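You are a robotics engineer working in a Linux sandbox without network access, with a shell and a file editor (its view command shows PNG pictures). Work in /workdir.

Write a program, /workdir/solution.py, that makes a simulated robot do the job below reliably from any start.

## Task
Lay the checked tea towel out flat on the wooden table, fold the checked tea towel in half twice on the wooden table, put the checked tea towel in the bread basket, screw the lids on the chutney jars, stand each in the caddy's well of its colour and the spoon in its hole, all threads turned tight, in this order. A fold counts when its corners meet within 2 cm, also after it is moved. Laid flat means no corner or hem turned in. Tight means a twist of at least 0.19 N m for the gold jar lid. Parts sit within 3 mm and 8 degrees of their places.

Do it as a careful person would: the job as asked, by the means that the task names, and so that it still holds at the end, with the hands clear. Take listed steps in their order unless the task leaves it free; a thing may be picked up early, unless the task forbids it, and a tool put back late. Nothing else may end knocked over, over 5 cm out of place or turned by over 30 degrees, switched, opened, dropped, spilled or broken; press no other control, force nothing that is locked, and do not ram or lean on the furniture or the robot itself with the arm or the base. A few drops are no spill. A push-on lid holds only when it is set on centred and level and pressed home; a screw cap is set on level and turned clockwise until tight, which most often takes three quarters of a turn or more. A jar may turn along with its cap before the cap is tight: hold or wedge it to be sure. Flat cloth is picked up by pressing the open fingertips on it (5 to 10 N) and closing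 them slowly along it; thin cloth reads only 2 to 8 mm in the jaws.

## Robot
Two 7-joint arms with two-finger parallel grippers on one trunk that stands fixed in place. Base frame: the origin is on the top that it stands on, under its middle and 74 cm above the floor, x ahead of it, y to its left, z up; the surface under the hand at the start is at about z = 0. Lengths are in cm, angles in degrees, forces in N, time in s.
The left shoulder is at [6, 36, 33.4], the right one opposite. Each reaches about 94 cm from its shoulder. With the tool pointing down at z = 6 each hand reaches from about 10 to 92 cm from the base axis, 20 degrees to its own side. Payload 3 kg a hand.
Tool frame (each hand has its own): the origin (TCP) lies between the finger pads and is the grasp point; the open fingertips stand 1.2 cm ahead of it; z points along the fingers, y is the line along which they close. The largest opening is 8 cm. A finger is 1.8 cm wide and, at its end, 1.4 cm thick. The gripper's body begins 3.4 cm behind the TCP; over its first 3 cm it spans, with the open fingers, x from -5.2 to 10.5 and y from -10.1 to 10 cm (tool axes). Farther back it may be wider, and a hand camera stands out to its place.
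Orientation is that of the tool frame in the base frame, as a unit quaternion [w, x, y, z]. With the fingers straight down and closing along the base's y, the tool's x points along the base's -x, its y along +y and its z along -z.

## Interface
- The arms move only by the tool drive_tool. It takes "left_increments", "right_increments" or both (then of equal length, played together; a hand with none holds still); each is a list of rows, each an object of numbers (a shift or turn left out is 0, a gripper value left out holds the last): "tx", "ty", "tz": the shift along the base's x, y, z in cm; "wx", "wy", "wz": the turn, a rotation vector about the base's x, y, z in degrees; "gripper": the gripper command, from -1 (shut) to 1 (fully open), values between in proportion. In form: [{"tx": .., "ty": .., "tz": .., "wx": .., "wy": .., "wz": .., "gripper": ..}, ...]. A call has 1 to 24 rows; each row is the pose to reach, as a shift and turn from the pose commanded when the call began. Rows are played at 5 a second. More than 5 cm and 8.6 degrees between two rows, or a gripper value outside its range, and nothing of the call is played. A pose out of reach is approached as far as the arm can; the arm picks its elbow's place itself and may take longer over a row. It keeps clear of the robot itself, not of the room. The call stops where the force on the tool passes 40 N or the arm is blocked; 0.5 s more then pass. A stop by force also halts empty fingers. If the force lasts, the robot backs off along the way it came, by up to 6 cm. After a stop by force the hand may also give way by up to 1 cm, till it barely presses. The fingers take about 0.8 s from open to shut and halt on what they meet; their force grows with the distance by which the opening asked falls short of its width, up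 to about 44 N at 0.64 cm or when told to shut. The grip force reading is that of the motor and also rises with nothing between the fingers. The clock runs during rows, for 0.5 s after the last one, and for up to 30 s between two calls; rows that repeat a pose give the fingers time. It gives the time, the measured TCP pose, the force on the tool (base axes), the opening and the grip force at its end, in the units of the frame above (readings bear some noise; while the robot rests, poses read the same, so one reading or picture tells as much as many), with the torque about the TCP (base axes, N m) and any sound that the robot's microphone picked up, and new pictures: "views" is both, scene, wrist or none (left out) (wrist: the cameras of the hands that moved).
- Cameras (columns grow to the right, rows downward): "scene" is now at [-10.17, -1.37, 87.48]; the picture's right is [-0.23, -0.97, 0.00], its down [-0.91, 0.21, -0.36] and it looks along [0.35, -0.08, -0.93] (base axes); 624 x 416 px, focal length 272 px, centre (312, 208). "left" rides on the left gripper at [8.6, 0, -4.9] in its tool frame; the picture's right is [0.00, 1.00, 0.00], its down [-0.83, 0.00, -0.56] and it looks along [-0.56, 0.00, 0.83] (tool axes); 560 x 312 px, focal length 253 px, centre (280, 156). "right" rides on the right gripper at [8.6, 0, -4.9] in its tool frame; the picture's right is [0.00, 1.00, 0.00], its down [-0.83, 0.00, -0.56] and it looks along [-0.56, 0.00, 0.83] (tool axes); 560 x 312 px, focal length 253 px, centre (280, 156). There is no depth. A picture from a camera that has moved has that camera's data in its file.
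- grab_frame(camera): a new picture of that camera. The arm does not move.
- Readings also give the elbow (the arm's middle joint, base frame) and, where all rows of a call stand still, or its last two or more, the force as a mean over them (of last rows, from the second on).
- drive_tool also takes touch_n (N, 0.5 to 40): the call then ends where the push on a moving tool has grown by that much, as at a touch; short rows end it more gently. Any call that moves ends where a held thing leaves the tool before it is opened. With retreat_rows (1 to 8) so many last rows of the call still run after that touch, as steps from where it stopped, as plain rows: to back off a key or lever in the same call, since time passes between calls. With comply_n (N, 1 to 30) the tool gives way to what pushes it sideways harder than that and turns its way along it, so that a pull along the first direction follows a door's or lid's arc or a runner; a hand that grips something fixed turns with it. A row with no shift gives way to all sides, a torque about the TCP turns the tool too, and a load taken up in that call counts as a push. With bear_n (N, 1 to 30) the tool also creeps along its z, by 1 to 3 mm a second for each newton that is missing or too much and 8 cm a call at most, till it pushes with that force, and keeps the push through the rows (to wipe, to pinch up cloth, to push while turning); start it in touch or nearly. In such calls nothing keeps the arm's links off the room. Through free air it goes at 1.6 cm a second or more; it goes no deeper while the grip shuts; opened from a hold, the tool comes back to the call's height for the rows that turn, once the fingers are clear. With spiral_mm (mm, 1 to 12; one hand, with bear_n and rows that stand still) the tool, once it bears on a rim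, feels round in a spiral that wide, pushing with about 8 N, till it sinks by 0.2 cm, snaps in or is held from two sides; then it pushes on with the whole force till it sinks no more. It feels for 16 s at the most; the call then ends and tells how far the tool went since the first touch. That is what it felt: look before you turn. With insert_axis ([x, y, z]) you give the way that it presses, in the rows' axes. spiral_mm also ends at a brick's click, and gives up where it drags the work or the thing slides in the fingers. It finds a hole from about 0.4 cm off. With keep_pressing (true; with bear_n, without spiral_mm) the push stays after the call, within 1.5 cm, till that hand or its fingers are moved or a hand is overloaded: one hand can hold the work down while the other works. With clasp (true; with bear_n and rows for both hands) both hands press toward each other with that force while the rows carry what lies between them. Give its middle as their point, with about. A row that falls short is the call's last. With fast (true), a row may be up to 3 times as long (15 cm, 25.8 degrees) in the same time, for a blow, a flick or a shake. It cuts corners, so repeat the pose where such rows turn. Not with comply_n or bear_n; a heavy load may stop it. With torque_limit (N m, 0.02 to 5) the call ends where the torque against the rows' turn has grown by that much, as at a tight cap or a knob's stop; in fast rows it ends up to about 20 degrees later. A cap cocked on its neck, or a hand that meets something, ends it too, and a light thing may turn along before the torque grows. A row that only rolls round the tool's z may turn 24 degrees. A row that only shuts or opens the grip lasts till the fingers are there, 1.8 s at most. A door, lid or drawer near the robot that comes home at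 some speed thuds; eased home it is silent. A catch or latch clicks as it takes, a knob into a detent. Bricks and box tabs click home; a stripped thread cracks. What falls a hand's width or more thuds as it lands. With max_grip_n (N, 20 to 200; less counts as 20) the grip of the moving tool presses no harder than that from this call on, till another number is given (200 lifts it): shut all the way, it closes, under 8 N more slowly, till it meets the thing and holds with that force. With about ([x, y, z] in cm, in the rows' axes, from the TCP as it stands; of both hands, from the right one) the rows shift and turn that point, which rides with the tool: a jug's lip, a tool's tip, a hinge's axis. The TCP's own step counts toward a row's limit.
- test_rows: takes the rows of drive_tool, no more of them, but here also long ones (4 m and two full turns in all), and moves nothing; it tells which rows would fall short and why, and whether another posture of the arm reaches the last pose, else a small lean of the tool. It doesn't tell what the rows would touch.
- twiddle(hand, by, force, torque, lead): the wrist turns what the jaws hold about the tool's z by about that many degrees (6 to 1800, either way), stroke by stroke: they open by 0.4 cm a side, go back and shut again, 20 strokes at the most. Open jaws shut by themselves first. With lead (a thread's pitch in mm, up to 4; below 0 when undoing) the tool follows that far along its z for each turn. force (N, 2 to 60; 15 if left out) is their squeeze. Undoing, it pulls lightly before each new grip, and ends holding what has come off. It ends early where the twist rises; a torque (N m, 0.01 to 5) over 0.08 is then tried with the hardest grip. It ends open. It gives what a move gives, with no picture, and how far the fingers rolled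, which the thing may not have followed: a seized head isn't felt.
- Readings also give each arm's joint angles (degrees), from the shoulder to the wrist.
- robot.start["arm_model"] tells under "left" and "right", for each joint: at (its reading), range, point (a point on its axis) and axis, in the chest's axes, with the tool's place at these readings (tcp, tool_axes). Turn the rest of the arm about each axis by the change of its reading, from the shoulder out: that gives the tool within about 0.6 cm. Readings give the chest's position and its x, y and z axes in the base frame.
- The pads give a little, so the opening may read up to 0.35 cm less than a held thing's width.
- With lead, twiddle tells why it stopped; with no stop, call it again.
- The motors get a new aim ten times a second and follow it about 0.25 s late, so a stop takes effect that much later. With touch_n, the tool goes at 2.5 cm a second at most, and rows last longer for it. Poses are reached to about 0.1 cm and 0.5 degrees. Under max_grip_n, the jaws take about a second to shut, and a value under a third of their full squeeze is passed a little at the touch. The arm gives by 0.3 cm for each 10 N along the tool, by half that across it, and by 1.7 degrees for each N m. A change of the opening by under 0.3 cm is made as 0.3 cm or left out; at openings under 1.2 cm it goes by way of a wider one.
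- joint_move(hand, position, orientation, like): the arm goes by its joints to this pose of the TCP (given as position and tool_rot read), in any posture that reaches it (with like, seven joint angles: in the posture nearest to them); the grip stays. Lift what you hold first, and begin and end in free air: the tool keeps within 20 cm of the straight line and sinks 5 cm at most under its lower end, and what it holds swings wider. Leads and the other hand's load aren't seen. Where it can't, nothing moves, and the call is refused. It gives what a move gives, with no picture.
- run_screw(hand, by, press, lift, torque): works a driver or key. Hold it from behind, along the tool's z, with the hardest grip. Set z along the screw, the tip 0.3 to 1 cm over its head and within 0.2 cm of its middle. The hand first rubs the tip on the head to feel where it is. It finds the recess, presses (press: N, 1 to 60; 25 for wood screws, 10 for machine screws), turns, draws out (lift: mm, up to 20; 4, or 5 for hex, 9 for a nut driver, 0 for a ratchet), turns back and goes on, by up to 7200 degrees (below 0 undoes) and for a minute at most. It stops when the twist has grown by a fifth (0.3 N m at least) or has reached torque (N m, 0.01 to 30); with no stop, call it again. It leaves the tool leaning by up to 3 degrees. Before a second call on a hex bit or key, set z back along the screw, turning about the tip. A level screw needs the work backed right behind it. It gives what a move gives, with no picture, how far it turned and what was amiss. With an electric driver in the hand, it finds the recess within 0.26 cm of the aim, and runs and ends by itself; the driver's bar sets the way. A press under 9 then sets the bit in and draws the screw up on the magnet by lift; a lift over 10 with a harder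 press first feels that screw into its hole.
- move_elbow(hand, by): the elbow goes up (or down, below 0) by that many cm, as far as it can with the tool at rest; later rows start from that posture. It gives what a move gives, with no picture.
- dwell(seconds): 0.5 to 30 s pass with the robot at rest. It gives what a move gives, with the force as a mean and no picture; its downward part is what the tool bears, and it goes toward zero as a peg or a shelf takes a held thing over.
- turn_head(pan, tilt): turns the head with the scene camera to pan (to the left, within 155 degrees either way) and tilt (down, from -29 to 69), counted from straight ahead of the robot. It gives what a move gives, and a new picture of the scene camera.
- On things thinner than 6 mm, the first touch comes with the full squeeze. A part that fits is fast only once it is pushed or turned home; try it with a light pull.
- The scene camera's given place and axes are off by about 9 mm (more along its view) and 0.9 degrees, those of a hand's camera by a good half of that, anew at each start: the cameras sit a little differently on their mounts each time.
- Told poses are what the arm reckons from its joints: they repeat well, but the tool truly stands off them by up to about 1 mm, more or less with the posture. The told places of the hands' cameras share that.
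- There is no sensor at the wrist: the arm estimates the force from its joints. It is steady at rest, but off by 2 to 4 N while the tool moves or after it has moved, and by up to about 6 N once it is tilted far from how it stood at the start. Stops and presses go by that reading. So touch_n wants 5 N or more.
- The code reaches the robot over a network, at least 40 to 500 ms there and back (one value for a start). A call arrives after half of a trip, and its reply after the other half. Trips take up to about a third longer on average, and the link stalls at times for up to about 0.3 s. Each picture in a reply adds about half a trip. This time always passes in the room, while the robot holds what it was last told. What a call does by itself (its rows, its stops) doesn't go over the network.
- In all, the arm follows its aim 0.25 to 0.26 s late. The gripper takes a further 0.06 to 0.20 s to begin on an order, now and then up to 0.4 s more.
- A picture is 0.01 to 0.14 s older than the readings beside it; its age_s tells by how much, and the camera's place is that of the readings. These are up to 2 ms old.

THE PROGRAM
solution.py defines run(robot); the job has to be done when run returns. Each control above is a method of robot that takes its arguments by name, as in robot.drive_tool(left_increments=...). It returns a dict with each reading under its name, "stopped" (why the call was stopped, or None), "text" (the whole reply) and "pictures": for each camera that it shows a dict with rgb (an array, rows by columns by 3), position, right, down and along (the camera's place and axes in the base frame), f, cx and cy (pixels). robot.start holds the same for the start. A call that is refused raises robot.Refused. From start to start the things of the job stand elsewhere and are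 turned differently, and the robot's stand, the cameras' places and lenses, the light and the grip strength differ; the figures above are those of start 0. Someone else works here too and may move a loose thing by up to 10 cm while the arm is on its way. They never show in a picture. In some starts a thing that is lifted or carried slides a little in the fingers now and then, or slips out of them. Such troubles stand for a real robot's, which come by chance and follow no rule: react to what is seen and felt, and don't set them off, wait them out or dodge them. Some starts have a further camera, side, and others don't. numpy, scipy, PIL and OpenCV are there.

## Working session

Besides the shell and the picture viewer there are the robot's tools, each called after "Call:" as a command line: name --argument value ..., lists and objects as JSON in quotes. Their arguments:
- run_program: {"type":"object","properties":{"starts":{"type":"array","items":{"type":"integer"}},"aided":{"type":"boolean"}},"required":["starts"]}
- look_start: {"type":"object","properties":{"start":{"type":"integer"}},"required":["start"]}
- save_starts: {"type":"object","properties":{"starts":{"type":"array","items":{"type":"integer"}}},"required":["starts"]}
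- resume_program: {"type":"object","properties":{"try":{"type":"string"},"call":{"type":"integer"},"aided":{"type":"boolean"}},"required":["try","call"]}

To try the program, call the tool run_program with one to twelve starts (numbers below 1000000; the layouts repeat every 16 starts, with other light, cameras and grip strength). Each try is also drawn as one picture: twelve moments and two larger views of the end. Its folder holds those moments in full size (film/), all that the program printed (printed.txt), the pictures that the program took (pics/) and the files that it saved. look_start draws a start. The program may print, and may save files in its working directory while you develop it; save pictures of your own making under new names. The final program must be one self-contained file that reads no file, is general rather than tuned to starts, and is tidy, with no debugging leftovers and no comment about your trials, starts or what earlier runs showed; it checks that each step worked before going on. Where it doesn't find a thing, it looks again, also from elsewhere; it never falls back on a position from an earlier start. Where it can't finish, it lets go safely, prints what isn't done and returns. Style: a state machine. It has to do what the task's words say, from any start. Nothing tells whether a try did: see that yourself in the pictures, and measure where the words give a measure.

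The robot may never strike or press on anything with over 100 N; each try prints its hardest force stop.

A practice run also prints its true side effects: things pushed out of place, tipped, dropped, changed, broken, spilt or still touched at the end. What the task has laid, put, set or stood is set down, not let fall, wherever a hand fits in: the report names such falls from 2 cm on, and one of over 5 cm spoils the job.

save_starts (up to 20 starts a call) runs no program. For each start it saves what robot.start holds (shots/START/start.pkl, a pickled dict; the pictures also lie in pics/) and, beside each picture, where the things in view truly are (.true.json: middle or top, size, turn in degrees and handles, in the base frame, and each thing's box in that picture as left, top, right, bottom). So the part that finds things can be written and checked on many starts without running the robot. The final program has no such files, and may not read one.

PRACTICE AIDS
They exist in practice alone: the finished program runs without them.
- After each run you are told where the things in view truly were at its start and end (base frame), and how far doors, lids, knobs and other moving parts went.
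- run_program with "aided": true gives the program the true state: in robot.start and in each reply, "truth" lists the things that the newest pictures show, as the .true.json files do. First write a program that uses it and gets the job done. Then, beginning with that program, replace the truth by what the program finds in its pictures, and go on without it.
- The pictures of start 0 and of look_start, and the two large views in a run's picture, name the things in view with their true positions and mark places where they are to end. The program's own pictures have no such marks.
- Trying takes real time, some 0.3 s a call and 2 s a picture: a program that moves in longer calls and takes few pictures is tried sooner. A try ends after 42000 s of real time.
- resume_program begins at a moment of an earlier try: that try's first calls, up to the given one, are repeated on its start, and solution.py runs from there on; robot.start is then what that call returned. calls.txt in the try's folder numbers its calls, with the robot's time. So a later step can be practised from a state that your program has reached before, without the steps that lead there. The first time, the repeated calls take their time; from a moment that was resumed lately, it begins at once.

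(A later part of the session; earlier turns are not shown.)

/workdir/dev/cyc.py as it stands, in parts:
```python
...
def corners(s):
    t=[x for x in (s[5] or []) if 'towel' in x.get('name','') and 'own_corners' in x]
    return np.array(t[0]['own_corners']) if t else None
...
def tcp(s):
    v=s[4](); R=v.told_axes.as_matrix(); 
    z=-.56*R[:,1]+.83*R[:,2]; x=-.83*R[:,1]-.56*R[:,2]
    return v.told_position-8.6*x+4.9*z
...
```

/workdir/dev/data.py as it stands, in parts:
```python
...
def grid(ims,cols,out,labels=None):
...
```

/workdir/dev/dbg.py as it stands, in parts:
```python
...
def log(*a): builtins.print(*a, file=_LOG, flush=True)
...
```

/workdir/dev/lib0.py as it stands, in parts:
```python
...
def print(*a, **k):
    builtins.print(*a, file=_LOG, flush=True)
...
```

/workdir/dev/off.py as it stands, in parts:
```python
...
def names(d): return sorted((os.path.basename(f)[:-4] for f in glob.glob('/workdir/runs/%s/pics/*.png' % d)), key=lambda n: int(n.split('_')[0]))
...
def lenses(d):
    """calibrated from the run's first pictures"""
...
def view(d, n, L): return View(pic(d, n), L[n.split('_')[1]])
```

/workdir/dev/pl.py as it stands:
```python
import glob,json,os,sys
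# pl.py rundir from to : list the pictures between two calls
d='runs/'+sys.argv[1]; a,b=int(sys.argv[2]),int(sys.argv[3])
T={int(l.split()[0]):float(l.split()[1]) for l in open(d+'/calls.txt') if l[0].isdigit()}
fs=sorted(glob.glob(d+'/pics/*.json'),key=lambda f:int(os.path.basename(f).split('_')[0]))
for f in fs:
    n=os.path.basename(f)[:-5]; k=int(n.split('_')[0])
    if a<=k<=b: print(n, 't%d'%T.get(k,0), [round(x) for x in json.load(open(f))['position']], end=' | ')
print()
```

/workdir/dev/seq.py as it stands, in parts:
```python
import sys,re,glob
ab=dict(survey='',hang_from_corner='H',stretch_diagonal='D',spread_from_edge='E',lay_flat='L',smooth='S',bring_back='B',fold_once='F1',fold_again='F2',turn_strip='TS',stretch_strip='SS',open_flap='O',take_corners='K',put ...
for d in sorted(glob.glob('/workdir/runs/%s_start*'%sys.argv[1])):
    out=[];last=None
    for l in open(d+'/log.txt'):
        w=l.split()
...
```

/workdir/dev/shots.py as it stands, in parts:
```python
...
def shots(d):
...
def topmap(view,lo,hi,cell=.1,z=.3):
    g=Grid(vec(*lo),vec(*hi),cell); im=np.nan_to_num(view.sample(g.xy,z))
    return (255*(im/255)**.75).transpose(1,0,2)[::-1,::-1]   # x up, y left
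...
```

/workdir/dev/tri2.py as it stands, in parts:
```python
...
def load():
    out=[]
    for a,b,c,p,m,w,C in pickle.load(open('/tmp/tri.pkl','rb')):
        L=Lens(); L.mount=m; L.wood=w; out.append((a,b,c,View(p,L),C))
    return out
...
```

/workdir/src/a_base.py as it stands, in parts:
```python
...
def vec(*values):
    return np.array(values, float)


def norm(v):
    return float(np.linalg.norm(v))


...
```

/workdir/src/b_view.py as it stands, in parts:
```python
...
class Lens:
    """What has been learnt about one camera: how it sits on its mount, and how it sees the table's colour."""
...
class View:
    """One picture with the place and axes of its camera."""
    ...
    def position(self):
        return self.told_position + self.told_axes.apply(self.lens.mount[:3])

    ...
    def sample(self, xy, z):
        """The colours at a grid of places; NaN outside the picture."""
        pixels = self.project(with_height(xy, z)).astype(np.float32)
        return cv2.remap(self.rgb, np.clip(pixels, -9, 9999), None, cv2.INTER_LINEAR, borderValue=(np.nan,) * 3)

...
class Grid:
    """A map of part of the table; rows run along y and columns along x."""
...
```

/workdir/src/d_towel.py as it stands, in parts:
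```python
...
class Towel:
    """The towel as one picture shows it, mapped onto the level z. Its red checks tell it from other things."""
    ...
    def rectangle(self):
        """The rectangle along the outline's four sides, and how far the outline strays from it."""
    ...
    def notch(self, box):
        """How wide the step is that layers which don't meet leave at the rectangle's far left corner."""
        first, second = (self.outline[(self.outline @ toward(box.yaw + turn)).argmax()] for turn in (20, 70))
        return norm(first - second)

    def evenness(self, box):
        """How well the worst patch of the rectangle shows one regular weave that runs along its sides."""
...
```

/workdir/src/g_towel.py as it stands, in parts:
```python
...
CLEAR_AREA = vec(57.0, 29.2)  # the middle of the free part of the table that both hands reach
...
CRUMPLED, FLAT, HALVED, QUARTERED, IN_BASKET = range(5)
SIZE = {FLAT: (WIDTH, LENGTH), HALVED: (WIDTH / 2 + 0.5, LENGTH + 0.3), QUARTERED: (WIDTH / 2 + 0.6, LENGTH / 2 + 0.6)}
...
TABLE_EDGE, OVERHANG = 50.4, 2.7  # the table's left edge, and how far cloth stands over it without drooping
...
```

View /tmp/m.png

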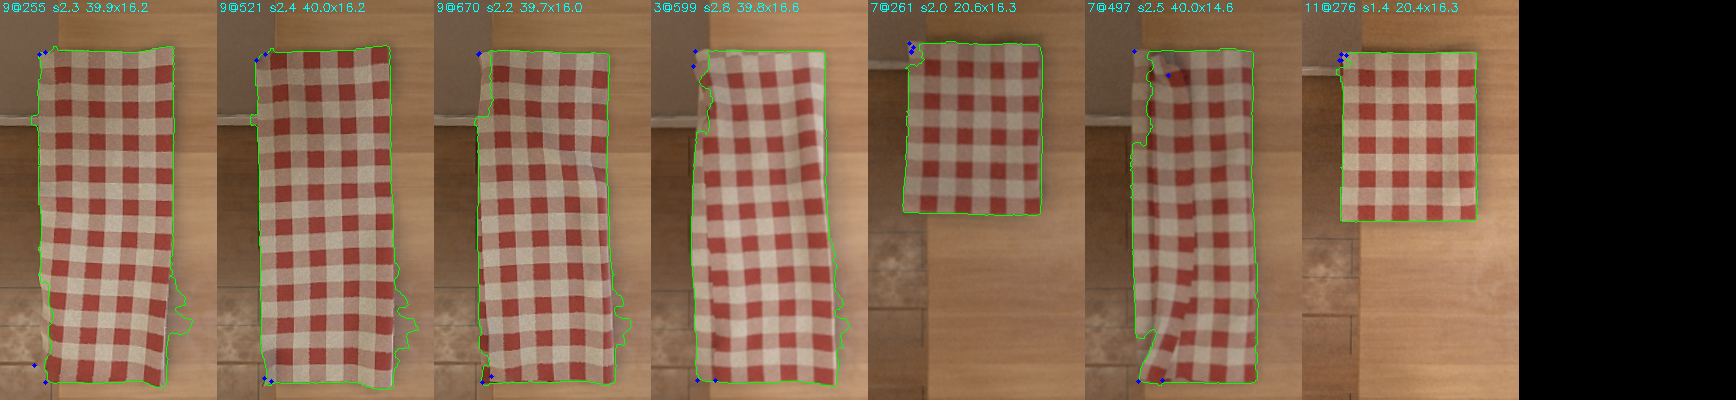

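```bash
cd /workdir/dev; cat > fs.py <<'E'
from cyc import *
import pickle, multiprocessing as mp
def pack(v): return dict(rgb=v.rgb.astype(np.uint8),f=v.f,cx=v.centre[0]+.5,cy=v.centre[1]+.5,position=v.told_position,right=v.told_axes.as_matrix()[:,0],down=v.told_axes.as_matrix()[:,1],along=v.told_axes.as_matrix()[:,2]),v.lens.mount,v.lens.wood
def unpack(p):
    L=Lens(); L.mount=p[1]; L.wood=p[2]; return View(p[0],L)
def one(d):
    out=[]
    try: S=shots(d)
    except Exception: return out
    on=False
    for s in S:
        if s[0]=='hang_from_corner' and tcp(s)[2]<20: on=False
        if s[0]=='fold_once' and tcp(s)[2]<20: on=True
        if s[0]=='hand_over': on=False
        C=corners(s)
        if on and s[3]=='left' and tcp(s)[2]>20 and C is not None:
            D=np.linalg.norm(C[:,None]-C,axis=2); q=D.max()<12
            sp=D.max() if q else max(D[0,1],D[2,3])
            out.append((d.split('/')[-1],s[2],QUARTERED if q else HALVED,sp,pack(s[4]()),C))
    return out
if __name__=='__main__':
    ds=[d for r in (176,189,190,200,201) for d in sorted(glob.glob('/workdir/runs/%d_*'%r))]
    D=sum(mp.Pool(8).map(one,ds),[]); pickle.dump(D,open('/tmp/folds.pkl','wb')); print(len(D))
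E
python3 fs.py; nproc; cat > fs2.py <<'E'
from fs import *
cv2.setNumThreads(1)
D=pickle.load(open('/tmp/folds.pkl','rb'))
def one(i):
    a,b,st,sp,p,C=D[i]; T=Towel(unpack(p),vec(52,36),32)
    if not T.found or not T.whole: return None
    box,s=T.rectangle(); size=np.sort([box.depth,box.breadth])-SIZE[st]
    return (i,a,b,st,sp,s,T.evenness(box),size,box.corners()[:,1].max()>TABLE_EDGE+.5,box.yaw,box.centre)
R=[r for r in mp.Pool(8).map(one,range(len(D))) if r]; pickle.dump(R,open('/tmp/foldsR.pkl','wb'))
for st in (HALVED,QUARTERED):
    X=[r for r in R if r[3]==st]; G=[r for r in X if r[4]<2.05]
    print(st,len(X),len(G),'size',np.percentile([r[7] for r in G],[0,2,98,100],axis=0).T.round(1).tolist(),'even',np.percentile([r[6] for r in G],[0,2,10,50]).round(2))
    for r in X:
        if r[4]>2.3 or r[5]>(1.5 if st==HALVED else 1.0) or r[6]<.5: print('  %s@%d sp%.1f s%.1f e%.2f %s %s'%(r[1].replace('start',''),r[2],r[4],r[5],r[6],r[7].round(1),'over'*int(r[8])),end=';')
    print()
E
time python3 fs2.py
```

```text
424
2
2 199 136 size [[-0.5, -0.4, 0.1, 0.1], [-3.9, -0.9, 0.4, 0.5]] even [0.5  0.68 0.84 0.92]
  176_47@206 sp2.6 s0.7 e0.95 [-0.3 -0.3] over;  176_48@222 sp1.4 s1.6 e0.50 [ 0.1 -1.5] over;  176_48@230 sp1.4 s2.3 e0.80 [-0.2 -1.1] ;  176_51@233 sp2.4 s1.0 e0.91 [-0.1  0. ] over;  176_52@208 sp2.6 s1.1 e0.94 [-0.1 -0.1] over;  189_54@235 sp2.5 s0.7 e0.92 [-0.   0.1] over;  189_58@241 sp2.0 s1.6 e0.78 [-0.2 -0.8] over;  189_58@249 sp3.0 s1.1 e0.90 [-0.7  0.4] over;  189_58@257 sp2.9 s1.0 e0.90 [-0.4  0.1] over;  189_63@215 sp2.4 s0.8 e0.95 [-0.1  0.2] over;  200_1@215 sp2.4 s1.3 e0.94 [-0.1  0.1] over;  200_1@549 sp2.5 s0.6 e0.91 [-0.2  0.1] over;  200_2@231 sp2.4 s0.9 e0.86 [-0.1  0.5] ;  200_2@255 sp6.1 s2.1 e0.73 [-0.9  0.9] ;  200_3@292 sp10.5 s3.6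 e0.37 [  0.2 -22.5] over;  200_3@687 sp2.4 s0.7 e0.91 [-0.2  0.4] over;  200_3@695 sp2.4 s0.8 e0.88 [-0.   0.4] over;  200_4@561 sp2.8 s0.6 e0.84 [-0.3 -0.1] ;  200_4@570 sp2.7 s0.4 e0.82 [-0.2  0.1] over;  200_4@578 sp2.6 s1.5 e0.87 [-0.2  0.1] over;  200_5@214 sp2.1 s1.5 e0.93 [-0.2 -0.1] over;  201_1@513 sp2.9 s0.6 e0.78 [-0.3 -0. ] ;  201_1@522 sp2.6 s0.5 e0.80 [-0.2  0.1] over;  201_1@530 sp2.8 s1.5 e0.82 [-0.2 -0.1] over;  201_11@236 sp1.8 s2.7 e0.94 [-0.3 -0. ] over;  201_3@281 sp2.1 s3.8 e0.25 [  0.8 -21.9] over;  201_3@599 sp2.3 s2.8 e0.77 [ 0.4 -0.1] over;  201_4@279 sp2.5 s0.6 e0.94 [-0.2  0.2] over;  201_7@221 sp2.5 s1.1 e0.93 [0.  0.3] over;  201_7@480 sp4.9 s1.1 e0.35 [-1.8  0. ] ;  201_7@489 sp5.2 s2.1 e0.37 [-1.6  0.2] over;  201_7@497 sp5.4 s2.5 e0.43 [-1.7  0.1] over;  201_7@780 sp2.5 s1.4 e0.67 [-0.6  0.3] ;  201_7@789 sp2.4 s0.9 e0.81 [-0.3  0.5] over;  201_9@214 sp3.1 s1.0 e0.75 [-0.3 -0. ] ;  201_9@223 sp2.8 s1.5 e0.87 [0.1 0.1] over;  201_9@231 sp2.9 s1.8 e0.80 [0.1 0.1] over;  201_9@239 sp2.9 s1.2 e0.77 [0.2 0.1] over;  201_9@247 sp2.6 s2.1 e0.82 [0.1 0.2] over;  201_9@255 sp2.5 s2.3 e0.82 [-0.1  0.1] over;  201_9@513 sp2.1 s1.5 e0.86 [-0.1  0.1] over;  201_9@521 sp2.0 s2.3 e0.82 [-0.  0.] over;  201_9@670 sp1.5 s2.2 e0.82 [-0.3 -0.3] over;
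3 180 146 size [[-2.5, -1.0, 0.4, 0.5], [-1.1, -1.0, 0.4, 0.5]] even [0.15 0.2  0.31 0.91]
  176_43@233 sp1.6 s4.4 e0.38 [-0.2 -0.6] over;  176_44@248 sp1.9 s5.0 e0.23 [-0.1 -1. ] over;  176_45@223 sp1.9 s5.0 e0.26 [ 0.  -1.1] over;  176_45@252 sp1.4 s2.4 e0.18 [-0.4 -1.1] ;  176_46@221 sp2.1 s5.0 e0.27 [-0.1 -0.9] over;  176_46@229 sp1.8 s1.3 e0.91 [-0.   0.3] over;  176_47@222 sp1.8 s4.4 e0.41 [-0.7 -0.5] over;  176_49@222 sp1.4 s4.1 e0.27 [-0.1 -0.7] over;  176_49@230 sp4.2 s2.3 e0.55 [0.2 0.5] over;  176_49@238 sp4.3 s1.9 e0.56 [0.4 0.5] over;  176_49@246 sp4.4 s1.9 e0.57 [0.5 0.6] over;  176_49@254 sp4.3 s1.9 e0.63 [0.3 0.6] over;  176_51@249 sp1.3 s4.7 e0.36 [-0.4 -0.6] over;  176_51@257 sp1.5 s1.0 e0.94 [-0.1  0. ] over;  176_52@224 sp1.8 s4.6 e0.50 [-2.5 -0.6] over;  189_53@231 sp2.1 s5.4 e0.29 [-0.6 -0.6] over;  189_54@251 sp1.7 s5.1 e0.17 [-0.1 -1. ] over;  189_55@231 sp1.8 s4.1 e0.26 [ 0.2 -0.8] over;  189_56@238 sp1.5 s4.3 e0.28 [-0.  -0.6] over;  189_57@224 sp2.5 s4.5 e0.39 [-0.2 -0.8] over;  189_58@273 sp2.3 s0.9 e0.18 [ 0.1 -0.4] over;  189_58@281 sp2.0 s1.0 e0.92 [ 0.  -0.4] over;  189_59@238 sp1.7 s5.1 e0.31 [-0.1 -0.8] over;  189_60@230 sp1.4 s4.5 e0.31 [-0.2 -0.6] over;  189_61@235 sp1.4 s4.2 e0.15 [ 0.2 -0.8] over;  189_62@235 sp1.2 s4.1 e0.35 [-0.  -0.8] over;  189_63@231 sp2.0 s4.6 e0.21 [-0.2 -0.9] over;  189_64@255 sp1.7 s4.9 e0.32 [-1.6 -0.6] over;  189_64@263 sp1.4 s2.0 e0.91 [-0.1 -0.1] over;  200_0@233 sp1.0 s4.2 e0.37 [-0.  -0.6] over;  200_1@231 sp1.9 s4.1 e0.40 [-0.4 -0.7] over;  200_1@589 sp1.6 s4.1 e0.34 [-0.4 -0.7] over;  200_3@250 sp1.4 s3.0 e0.40 [-1.  -0.5] over;  200_4@234 sp2.2 s3.9 e0.49 [-0.7 -0.5] over;  200_4@594 sp2.8 s5.1 e0.40 [-2.4 -0.4] over;  200_4@602 sp6.4 s3.1 e0.59 [1.1 0.6] over;  200_4@611 sp6.4 s3.1 e0.59 [1.1 0.7]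 over;  200_4@620 sp6.4 s3.1 e0.58 [1.1 0.8] over;  200_5@238 sp1.4 s4.1 e0.32 [ 0.1 -0.8] over;  200_6@262 sp1.4 s5.7 e0.30 [-0.1 -0.9] over;  201_0@236 sp1.6 s4.4 e0.29 [-0.1 -0.6] over;  201_0@618 sp2.9 s0.9 e0.20 [ 0.1 -0.5] over;  201_0@626 sp2.6 s0.7 e0.91 [ 0.2 -0. ] over;  201_0@642 sp2.6 s0.6 e0.91 [0.3 0. ] over;  201_1@230 sp1.6 s4.1 e0.39 [-0.1 -0.7] over;  201_1@546 sp2.8 s4.5 e0.31 [-0.9 -0.9] over;  201_1@570 sp2.5 s0.6 e0.93 [-0.  0.] over;  201_10@250 sp2.3 s2.9 e0.17 [ 0.  -0.9] over;  201_10@258 sp2.1 s1.2 e0.81 [0.1 0.4] over;  201_11@252 sp1.8 s4.3 e0.32 [-0.6 -0.6] over;  201_11@260 sp1.6 s1.4 e0.92 [-0.3 -0. ] over;  201_11@276 sp1.5 s1.4 e0.93 [-0.1  0. ] over;  201_11@665 sp1.6 s1.0 e0.41 [-0.4 -0.5] over;  201_11@689 sp1.7 s1.6 e0.92 [-0.1 -0.3] over;  201_3@239 sp1.3 s3.7 e0.40 [-0.1 -0.4] over;  201_4@295 sp1.6 s3.6 e0.43 [-1.  -0.4] over;  201_4@819 sp3.0 s0.6 e0.27 [-0.3 -0.3] over;  201_4@827 sp2.4 s0.7 e0.91 [0.1 0.1] over;  201_4@843 sp2.3 s0.6 e0.91 [0.1 0.1] over;  201_5@235 sp1.2 s4.1 e0.30 [-0.2 -0.7] over;  201_6@349 sp2.1 s0.6 e0.38 [ 0.2 -0.7] over;  201_7@237 sp1.6 s4.5 e0.30 [-0.2 -0.8] over;  201_7@245 sp1.7 s1.5 e0.91 [-0.1  0.2] over;  201_7@253 sp1.7 s1.9 e0.90 [-0.1  0.3] over;  201_7@261 sp1.7 s2.0 e0.90 [-0.1  0.2] over;  201_7@829 sp2.9 s2.3 e0.21 [ 0.1 -0.8] over;  201_7@837 sp4.3 s1.2 e0.68 [0.4 0.2] ;  201_7@845 sp4.3 s1.1 e0.71 [0.3 0.2] ;  201_7@853 sp4.1 s1.2 e0.71 [0.2 0.2] over;  201_7@868 sp4.2 s0.9 e0.73 [0. 0.] ;  201_8@246 sp1.6 s4.5 e0.41 [-0.5 -0.4] over;  201_8@254 sp1.4 s1.7 e0.91 [-0.2  0.1] over;  201_8@262 sp1.4 s1.8 e0.92 [-0.2  0.1] over;  201_8@553 sp2.4 s1.6 e0.43 [-0.3 -0.4] over;
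real	0m26.044s
user	0m45.864s
sys	0m4.984s
```

```bash
cd /workdir/dev; cat off.py; python3 pl.py 191_start66 0 400 | tr '\n' ' ' | cut -c1-1500; cat > fs3.py <<'E'
from fs import *
D=pickle.load(open('/tmp/folds.pkl','rb')); R=pickle.load(open('/tmp/foldsR.pkl','rb'))
for r in R:
    if r[3]==QUARTERED and not r[8] and r[6]>.5:
        C=D[r[0]][5]; T=Towel(unpack(D[r[0]][4]),vec(52,36),32); box,s=T.rectangle()
        print('%s xy%.1f n%.1f s%.1f e%.2f'%(r[1].replace('start',''),np.linalg.norm(C[:,None,:2]-C[:,:2],axis=2).max(),T.notch(box),s,r[6]),end='; ')
E
python3 fs3.py
```

```text
import glob, json, os, sys, cv2, numpy as np
exec(''.join(open(f).read() for f in sorted(glob.glob('/workdir/src/[a-h]_*.py'))))
sys.path.insert(0, '/workdir/dev')
from data import grid as montage
np.set_printoptions(precision=2, suppress=True, linewidth=200)
def names(d): return sorted((os.path.basename(f)[:-4] for f in glob.glob('/workdir/runs/%s/pics/*.png' % d)), key=lambda n: int(n.split('_')[0]))
def pic(d, n):
    f = '/workdir/runs/%s/pics/%s' % (d, n); j = json.load(open(f + '.json')); j['rgb'] = cv2.imread(f + '.png')[..., ::-1].copy(); return j
def lenses(d):
    """calibrated from the run's first pictures"""
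    L = {h: Lens() for h in HANDS}; L['scene'] = Lens()
    for h in HANDS:
        S = []
        for n in [n for n in names(d) if n.endswith(h) and 0 < int(n.split('_')[0]) < 60][:7]:
            v = View(pic(d, n), L[h]); w = find_empty_wells(v, BENCH, 25)
            if w is not None: S.append((v, np.array(w)))
        calibrate(L[h], S)
    return L
def view(d, n, L): return View(pic(d, n), L[n.split('_')[1]])
189_53 xy1.1 n0.4 s0.2 e0.92; 189_54 xy1.6 n0.2 s0.5 e0.90; 189_55 xy0.7 n0.2 s0.6 e0.91; 189_56 xy0.7 n0.2 s0.4 e0.92; 189_57 xy0.7 n0.2 s0.3 e0.93; 189_58 xy1.5 n1.7 s0.6 e0.91; 189_59 xy1.4 n0.2 s0.6 e0.88; 189_60 xy0.4 n0.2 s0.3 e0.91; 189_61 xy1.6 n0.2 s0.7 e0.91; 189_62 xy0.6 n0.2 s0.4 e0.92; 189_63 xy1.3 n0.5 s0.2 e0.92; 189_64 xy1.2 n0.2 s0.4 e0.92; 200_0 xy0.7 n0.4 s0.4 e0.90; 200_0 xy0.7 n0.2 s0.5 e0.90; 200_1 xy0.9 n0.2 s0.3 e0.93; 200_1 xy0.9 n0.5 s0.4 e0.93; 200_1 xy0.8 n0.2 s0.4 e0.90; 200_3 xy0.9 n0.2 s0.2 e0.93; 200_4 xy0.7 n0.2 s0.3 e0.92; 200_5 xy1.2 n0.5 s0.8 e0.92; 200_5 xy1.2 n0.5 s0.9 e0.92; 200_6 xy1.0 n0.4 s0.4 e0.93; 201_0 xy0.9 n0.2 s0.3 e0.90; 201_0 xy0.9 n0.5 s0.4 e0.90; 201_0 xy0.9 n0.6 s0.4 e0.90; 201_1 xy1.0 n0.4 s0.4 e0.91; 201_1 xy0.9 n0.4 s0.4 e0.90; 201_1 xy1.3 n0.2 s0.4 e0.92; 201_10 xy1.7 n2.1 s0.8 e0.81; 201_10 xy1.7 n2.4 s0.9 e0.81; 201_11 xy1.1 n0.2 s0.3 e0.92; 201_11 xy1.3 n1.7 s0.4 e0.93; 201_11 xy1.4 n1.6 s0.5 e0.94; 201_3 xy0.6 n0.2 s0.2 e0.92; 201_4 xy0.9 n0.2 s0.3 e0.93; 201_4 xy1.2 n1.6 s0.8 e0.93; 201_5 xy0.8 n0.2 s0.3 e0.93; 201_5 xy0.8 n0.2 s0.4 e0.91; 201_6 xy2.1 n0.7 s0.4 e0.94; 201_7 xy4.2 n3.1 s1.2 e0.68; 201_7 xy4.3 n3.0 s1.1 e0.71; 201_7 xy4.2 n3.1 s0.9 e0.73; 201_8 xy1.0 n0.5 s0.4 e0.92; 201_8 xy1.3 n1.6 s0.4 e0.91; Traceback (most recent call last):
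  File "/workdir/dev/pl.py", line 4, in <module>
    T={int(l.split()[0]):float(l.split()[1]) for l in open(d+'/calls.txt') if l[0].isdigit()}
                                                      ~~~~^^^^^^^^^^^^^^^^
FileNotFoundError: [Errno 2] No such file or directory: 'runs/191_start66/calls.txt'
```

```bash
cd /workdir; python3 - <<'E'
exec(open('dev/off.py').read())
d='191_start66'; L=lenses(d); ims=[];lab=[]
for n in names(d):
    if not n.endswith('left'): continue
    v=view(d,n,L)
    if v.position[2]>30 and v.position[1]>38:
        T=Towel(v,vec(52,40),32)
        if T.found and T.whole:
            box,s=T.rectangle(); print(n,'%.1fx%.1f s%.1f e%.2f n%.1f'%(box.depth,box.breadth,s,T.evenness(box),T.notch(box)),box.centre)
            g=Grid(vec(24,31),vec(70,56),.1); ims.append(np.nan_to_num(v.sample(g.xy,.3)).transpose(1,0,2)[::-1,::-1]); lab.append(n)
montage(ims,7,'/tmp/m.png',lab)
E
```

```text
229_left 40.2x16.2 s0.4 e0.92 n0.2 [46.22 41.54]
238_left 40.2x16.1 s0.9 e0.91 n1.6 [46.09 44.9 ]
254_left 19.9x16.3 s4.4 e0.33 n7.8 [55.9  45.37]
262_left 19.6x16.4 s1.9 e0.21 n3.0 [62.86 39.36]
272_left 20.7x16.9 s1.8 e0.51 n4.3 [63.47 39.15]
282_left 20.7x17.0 s1.9 e0.50 n4.4 [63.46 39.07]
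291_left 20.7x16.8 s1.6 e0.56 n4.8 [55.63 45.04]
```

View /tmp/m.png

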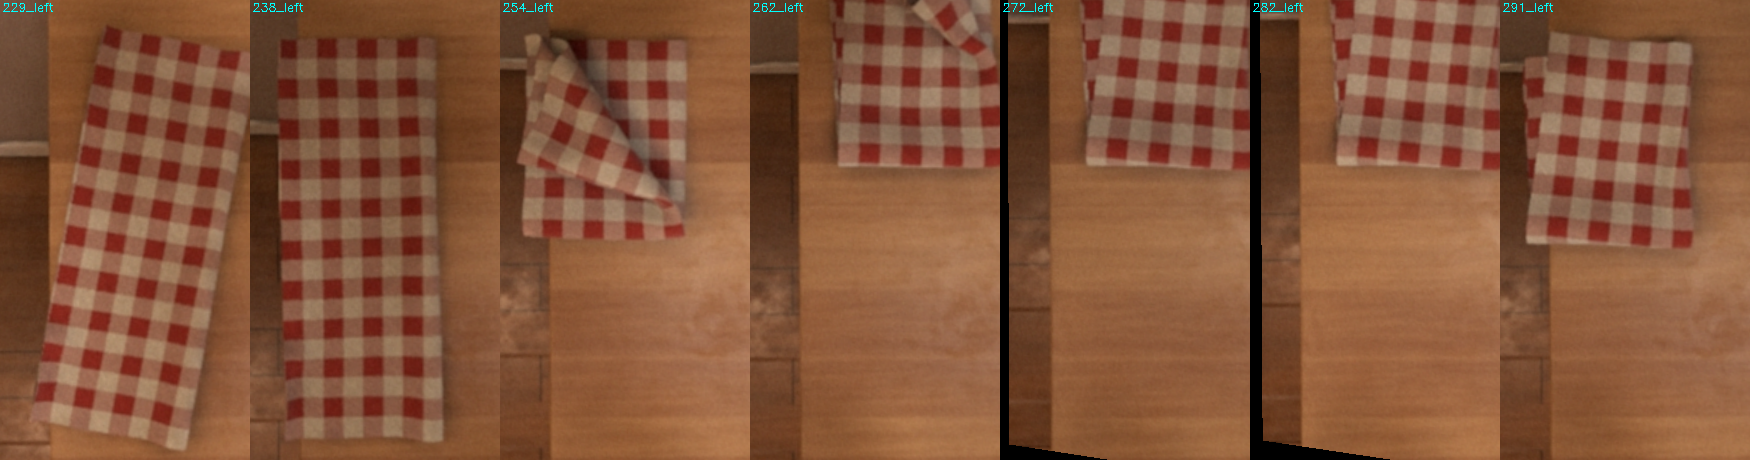

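```bash
cd /workdir/dev; python3 - <<'E'
from cyc import *
import re
ims=[];lab=[]
for n in (4,6,0,8,5,2,3,9):
    d='/workdir/runs/201_start%d'%n; t=open(d+'/log.txt').read(); S=shots(d)
    st=[(m[1],int(m[2])) for m in re.finditer(r'^([a-z_]+)  [0-9.]+ call (\d+)',t,re.M) if m[1] not in('survey','recover')]
    for (a,ca),(b,cb) in zip(st,st[1:]):
        if a=='smooth' and b in('lay_flat','hang_from_corner') or b=='stroke_corner' and a!=b or a=='stroke_corner' and b=='fold_once' and n in (0,3):
            s=[s for s in S if s[2]<=cb][-1]
            v=s[4](); lo,hi=vec(37,3),vec(79,55); cell=.17
            im=np.ascontiguousarray(topmap(v,lo,hi,cell)).astype(np.uint8); px=lambda p:(int((hi[1]-p[1])/cell),int((hi[0]-p[0])/cell))
            T=Towel(v,CLEAR_AREA,32); bx,sy=T.rectangle(); cv2.polylines(im,[np.array([px(p) for p in T.outline])],True,(0,255,0),1)
            for p in corners(s): cv2.circle(im,px(p),2,(0,0,255),-1); cv2.putText(im,'%.1f'%p[2],(px(p)[0]-10,px(p)[1]+14),0,.35,(0,0,255),1)
            ims.append(im); lab.append('%s@%d %s s%.2f e%.2f'%(n,s[2],b[:4],sy,T.evenness(bx)))
grid(ims,6,'/tmp/m.png',lab)
E
```

```text
(no output)
```

View /tmp/m.png

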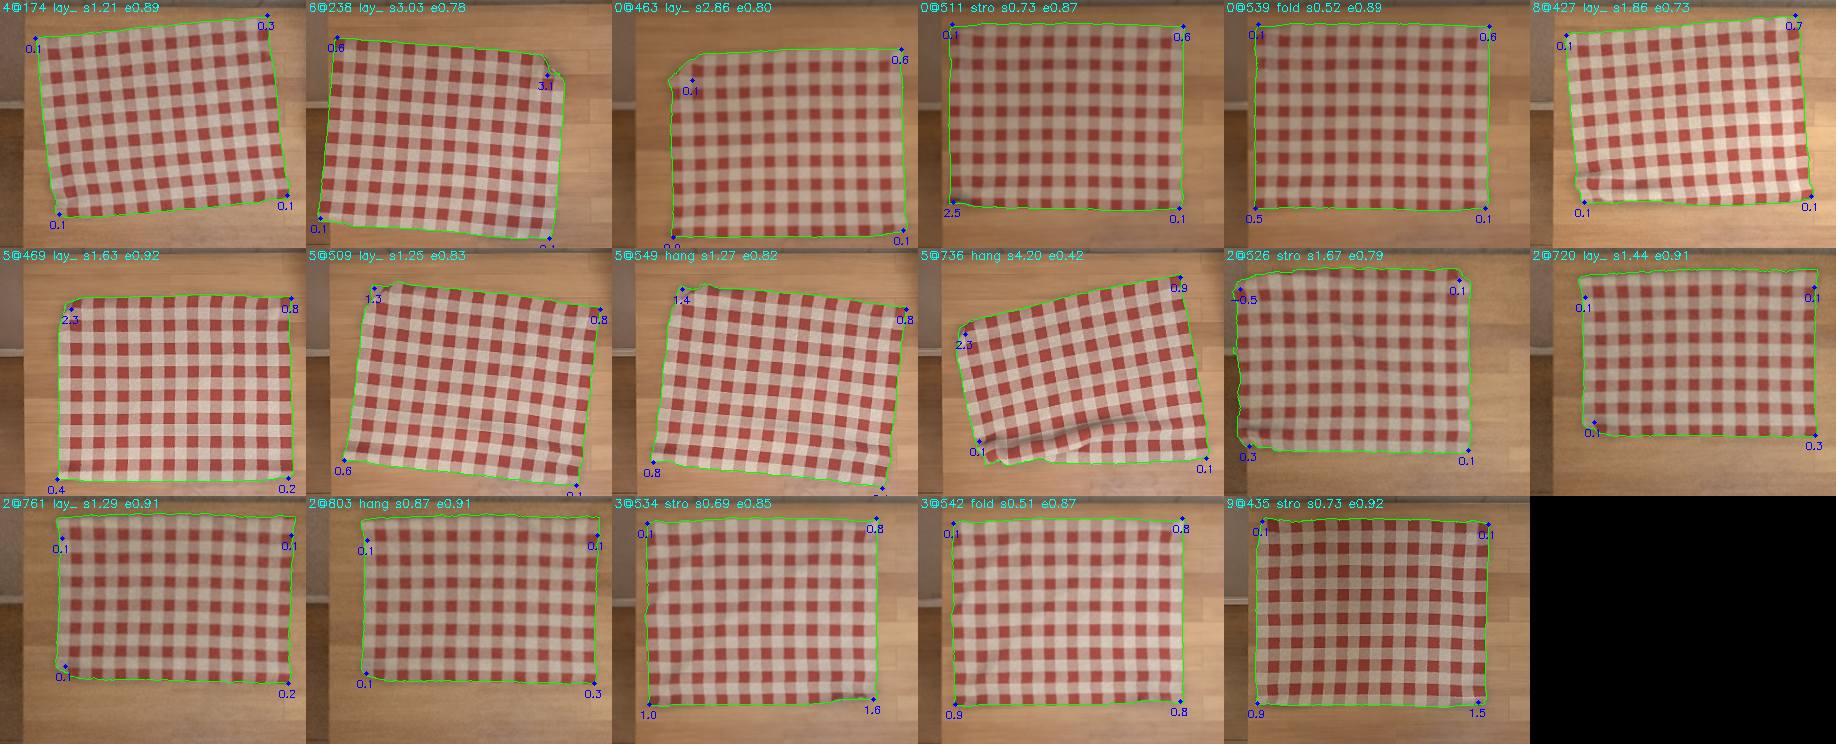

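```bash
cd /workdir; grep -h "STOP" runs/201_start*/log.txt | awk '{$2="";print}' | sed 's/[0-9.]\+/N/g' | cut -c1-110 | sort | uniq -c; grep -m1 -B8 -A6 "SETBACK" runs/201_start6/log.txt | cut -c1-230; grep -B7 -A2 "150" runs/201_start6/log.txt | grep -B7 -A2 STOP | cut -c1-200; grep -B5 -A1 "STOP.* N" runs/201_start8/log.txt | cut -c1-170
```

```text
      4 STOP  stopped in row N (left hand): the force on the tool passed its limit at N N (the readings are from after
     21 STOP  stopped in row N (left hand): the held thing left the tool; the commanded pose is now the measured one
      1 STOP  stopped in row N (right hand): the force on the tool passed its limit at N N (the readings are from afte
      3 STOP  stopped in row N (right hand): the held thing left the tool; the commanded pose is now the measured one
WOOD [[0.3395071029663086, 0.3396773338317871], [0.31651735305786133, 0.32768726348876953]]
POSTS [[31.518485195857053, 18.719258434258727, 5.0, 2.7], [31.518485195857053, 18.719258434258727, 2.7, 5.7], [23.608961943748064, 18.98523378050576, 5.0, 2.7], [23.608961943748064, 18.98523378050576, 2.7, 5.7]]
survey  66.4 call 58
    noreach l [ 48.  40.  30. -20.   0.   0.] -> [ 27. -28.  31. -72. -18.   0.] [12, -21, -17, 145, -7, 55, -20] row 3, 4 (row 3: the arm would meet the other arm; short by 3.6 cm and 3.0 degrees; no clear posture reaches the las
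    noreach l [ 48.  40.  30. -20.   0.   0.] -> [ 27. -28.  31. -72. -18.   0.] [12, -21, -17, 145, -7, 55, -20] row 4, 5, 6 (row 4: the arm would meet the other arm; short by 3.5 cm and 2.0 degrees; no clear posture reaches the 
   look l False [ 24.37 -26.47] 23.5x18.5 y-24.4 s6.31 e0.21 (37.2,-20.2|0.87) (27.9,-40.1|0.80) 
         open 0.31 top 6.3 [[19.6,-16.6,0.1],[14.1,-22.2,2.0],[29.0,-35.4,0.3],[36.9,-20.6,0.1]] 
hang_from_corner  72.2 call 69
SETBACK the left hand cannot reach [34.0, -22.3, 13.0, -146.7, 0.0, 0.0]
hang_from_corner: the left hand cannot reach [34.0, -22.3, 13.0, -146.7, 0.0, 0.0]
recover  80.1 call 77
survey  88.9 call 84
    noreach l [ 48.  40.  30. -20.  -0.   0.] -> [ 26. -27.  31. -73. -18.   0.] [12, -20, -16, 144, -7, 56, -20] row 3, 4 (row 3: the arm would meet the other arm; short by 3.0 cm and 2.0 degrees; no clear posture reaches the las
    noreach l [ 48.  40.  30. -20.  -0.   0.] -> [ 26. -27.  31. -73. -18.   0.] [12, -20, -16, 144, -7, 56, -20] row 4, 5, 6 (row 4: the arm would meet the other arm; short by 2.9 cm and 2.0 degrees; no clear posture reaches the 
   look l False [ 24.33 -26.23] 24.0x18.3 y-24.9 s6.64 e0.12 (37.3,-20.2|0.87) (28.0,-40.1|0.80) (37.8,-32.5|0.61) 
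hang_from_corner: the left hand cannot reach [24.9, -39.1, 13.0, -60.4, 0.0, 0.0]
recover  766.6 call 438
survey  770.0 call 442
   look o True [ 29.67 -45.61] 16.4x13.9 y-19.4 s1.91 e0.30  
         open 0.16 top 6.1 [[31.7,-39.8,2.7],[38.2,-44.5,1.0],[38.7,-43.4,0.1],[37.4,-44.0,0.1]] 
hang_from_corner  772.3 call 445
fetch  772.3 call 445
  STOP 778.9 stopped in row 3 (right hand): the force on the tool passed its limit at 150 N (the readings are from after the stop); the commanded pose is
   pinch r [ 35.07 -45.06  13.96] w5.02
SETBACK stopped in row 3 (right hand): the force on the tool passed its limit at 150 N (the readings are from after the stop)
bring_back  379.5 call 214
survey  389.4 call 219
   look o True [45.92 44.88] 40.2x16.0 y1.2 s0.80 e0.93 (66.2,37.3|0.87) (25.5,52.3|0.87) (25.7,36.4|0.81) (65.9,53.3|0.80) 
         open 0.51 top 1.3 [[65.7,53.1,0.4],[65.6,53.1,-0.6],[26.2,52.3,-0.2],[26.2,52.1,1.2]] 
bring_back  391.8 call 222
  STOP 397.7 stopped in row 3 (left hand): the force on the tool passed its limit at 60 N (the readings are from after the stop); the commanded pose is n
survey  398.8 call 227
--
bring_back  1011.1 call 516
survey  1020.9 call 521
   look o True [45.9  44.89] 40.0x16.2 y1.3 s0.93 e0.93 (25.6,52.5|0.87) (66.2,37.3|0.84) (66.2,53.1|0.81) (25.5,36.8|0.75) 
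         open 0.50 top 1.7 [[65.7,53.1,0.9],[65.6,53.0,-0.5],[26.0,51.4,0.0],[26.6,52.1,1.3]] 
bring_back  1023.3 call 524
  STOP 1028.7 stopped in row 7 (left hand): the force on the tool passed its limit at 54 N (the readings are from after the stop); the commanded pose is n
SETBACK stopped in row 7 (left hand): the force on the tool passed its limit at 54 N (the readings are from after the stop)
```

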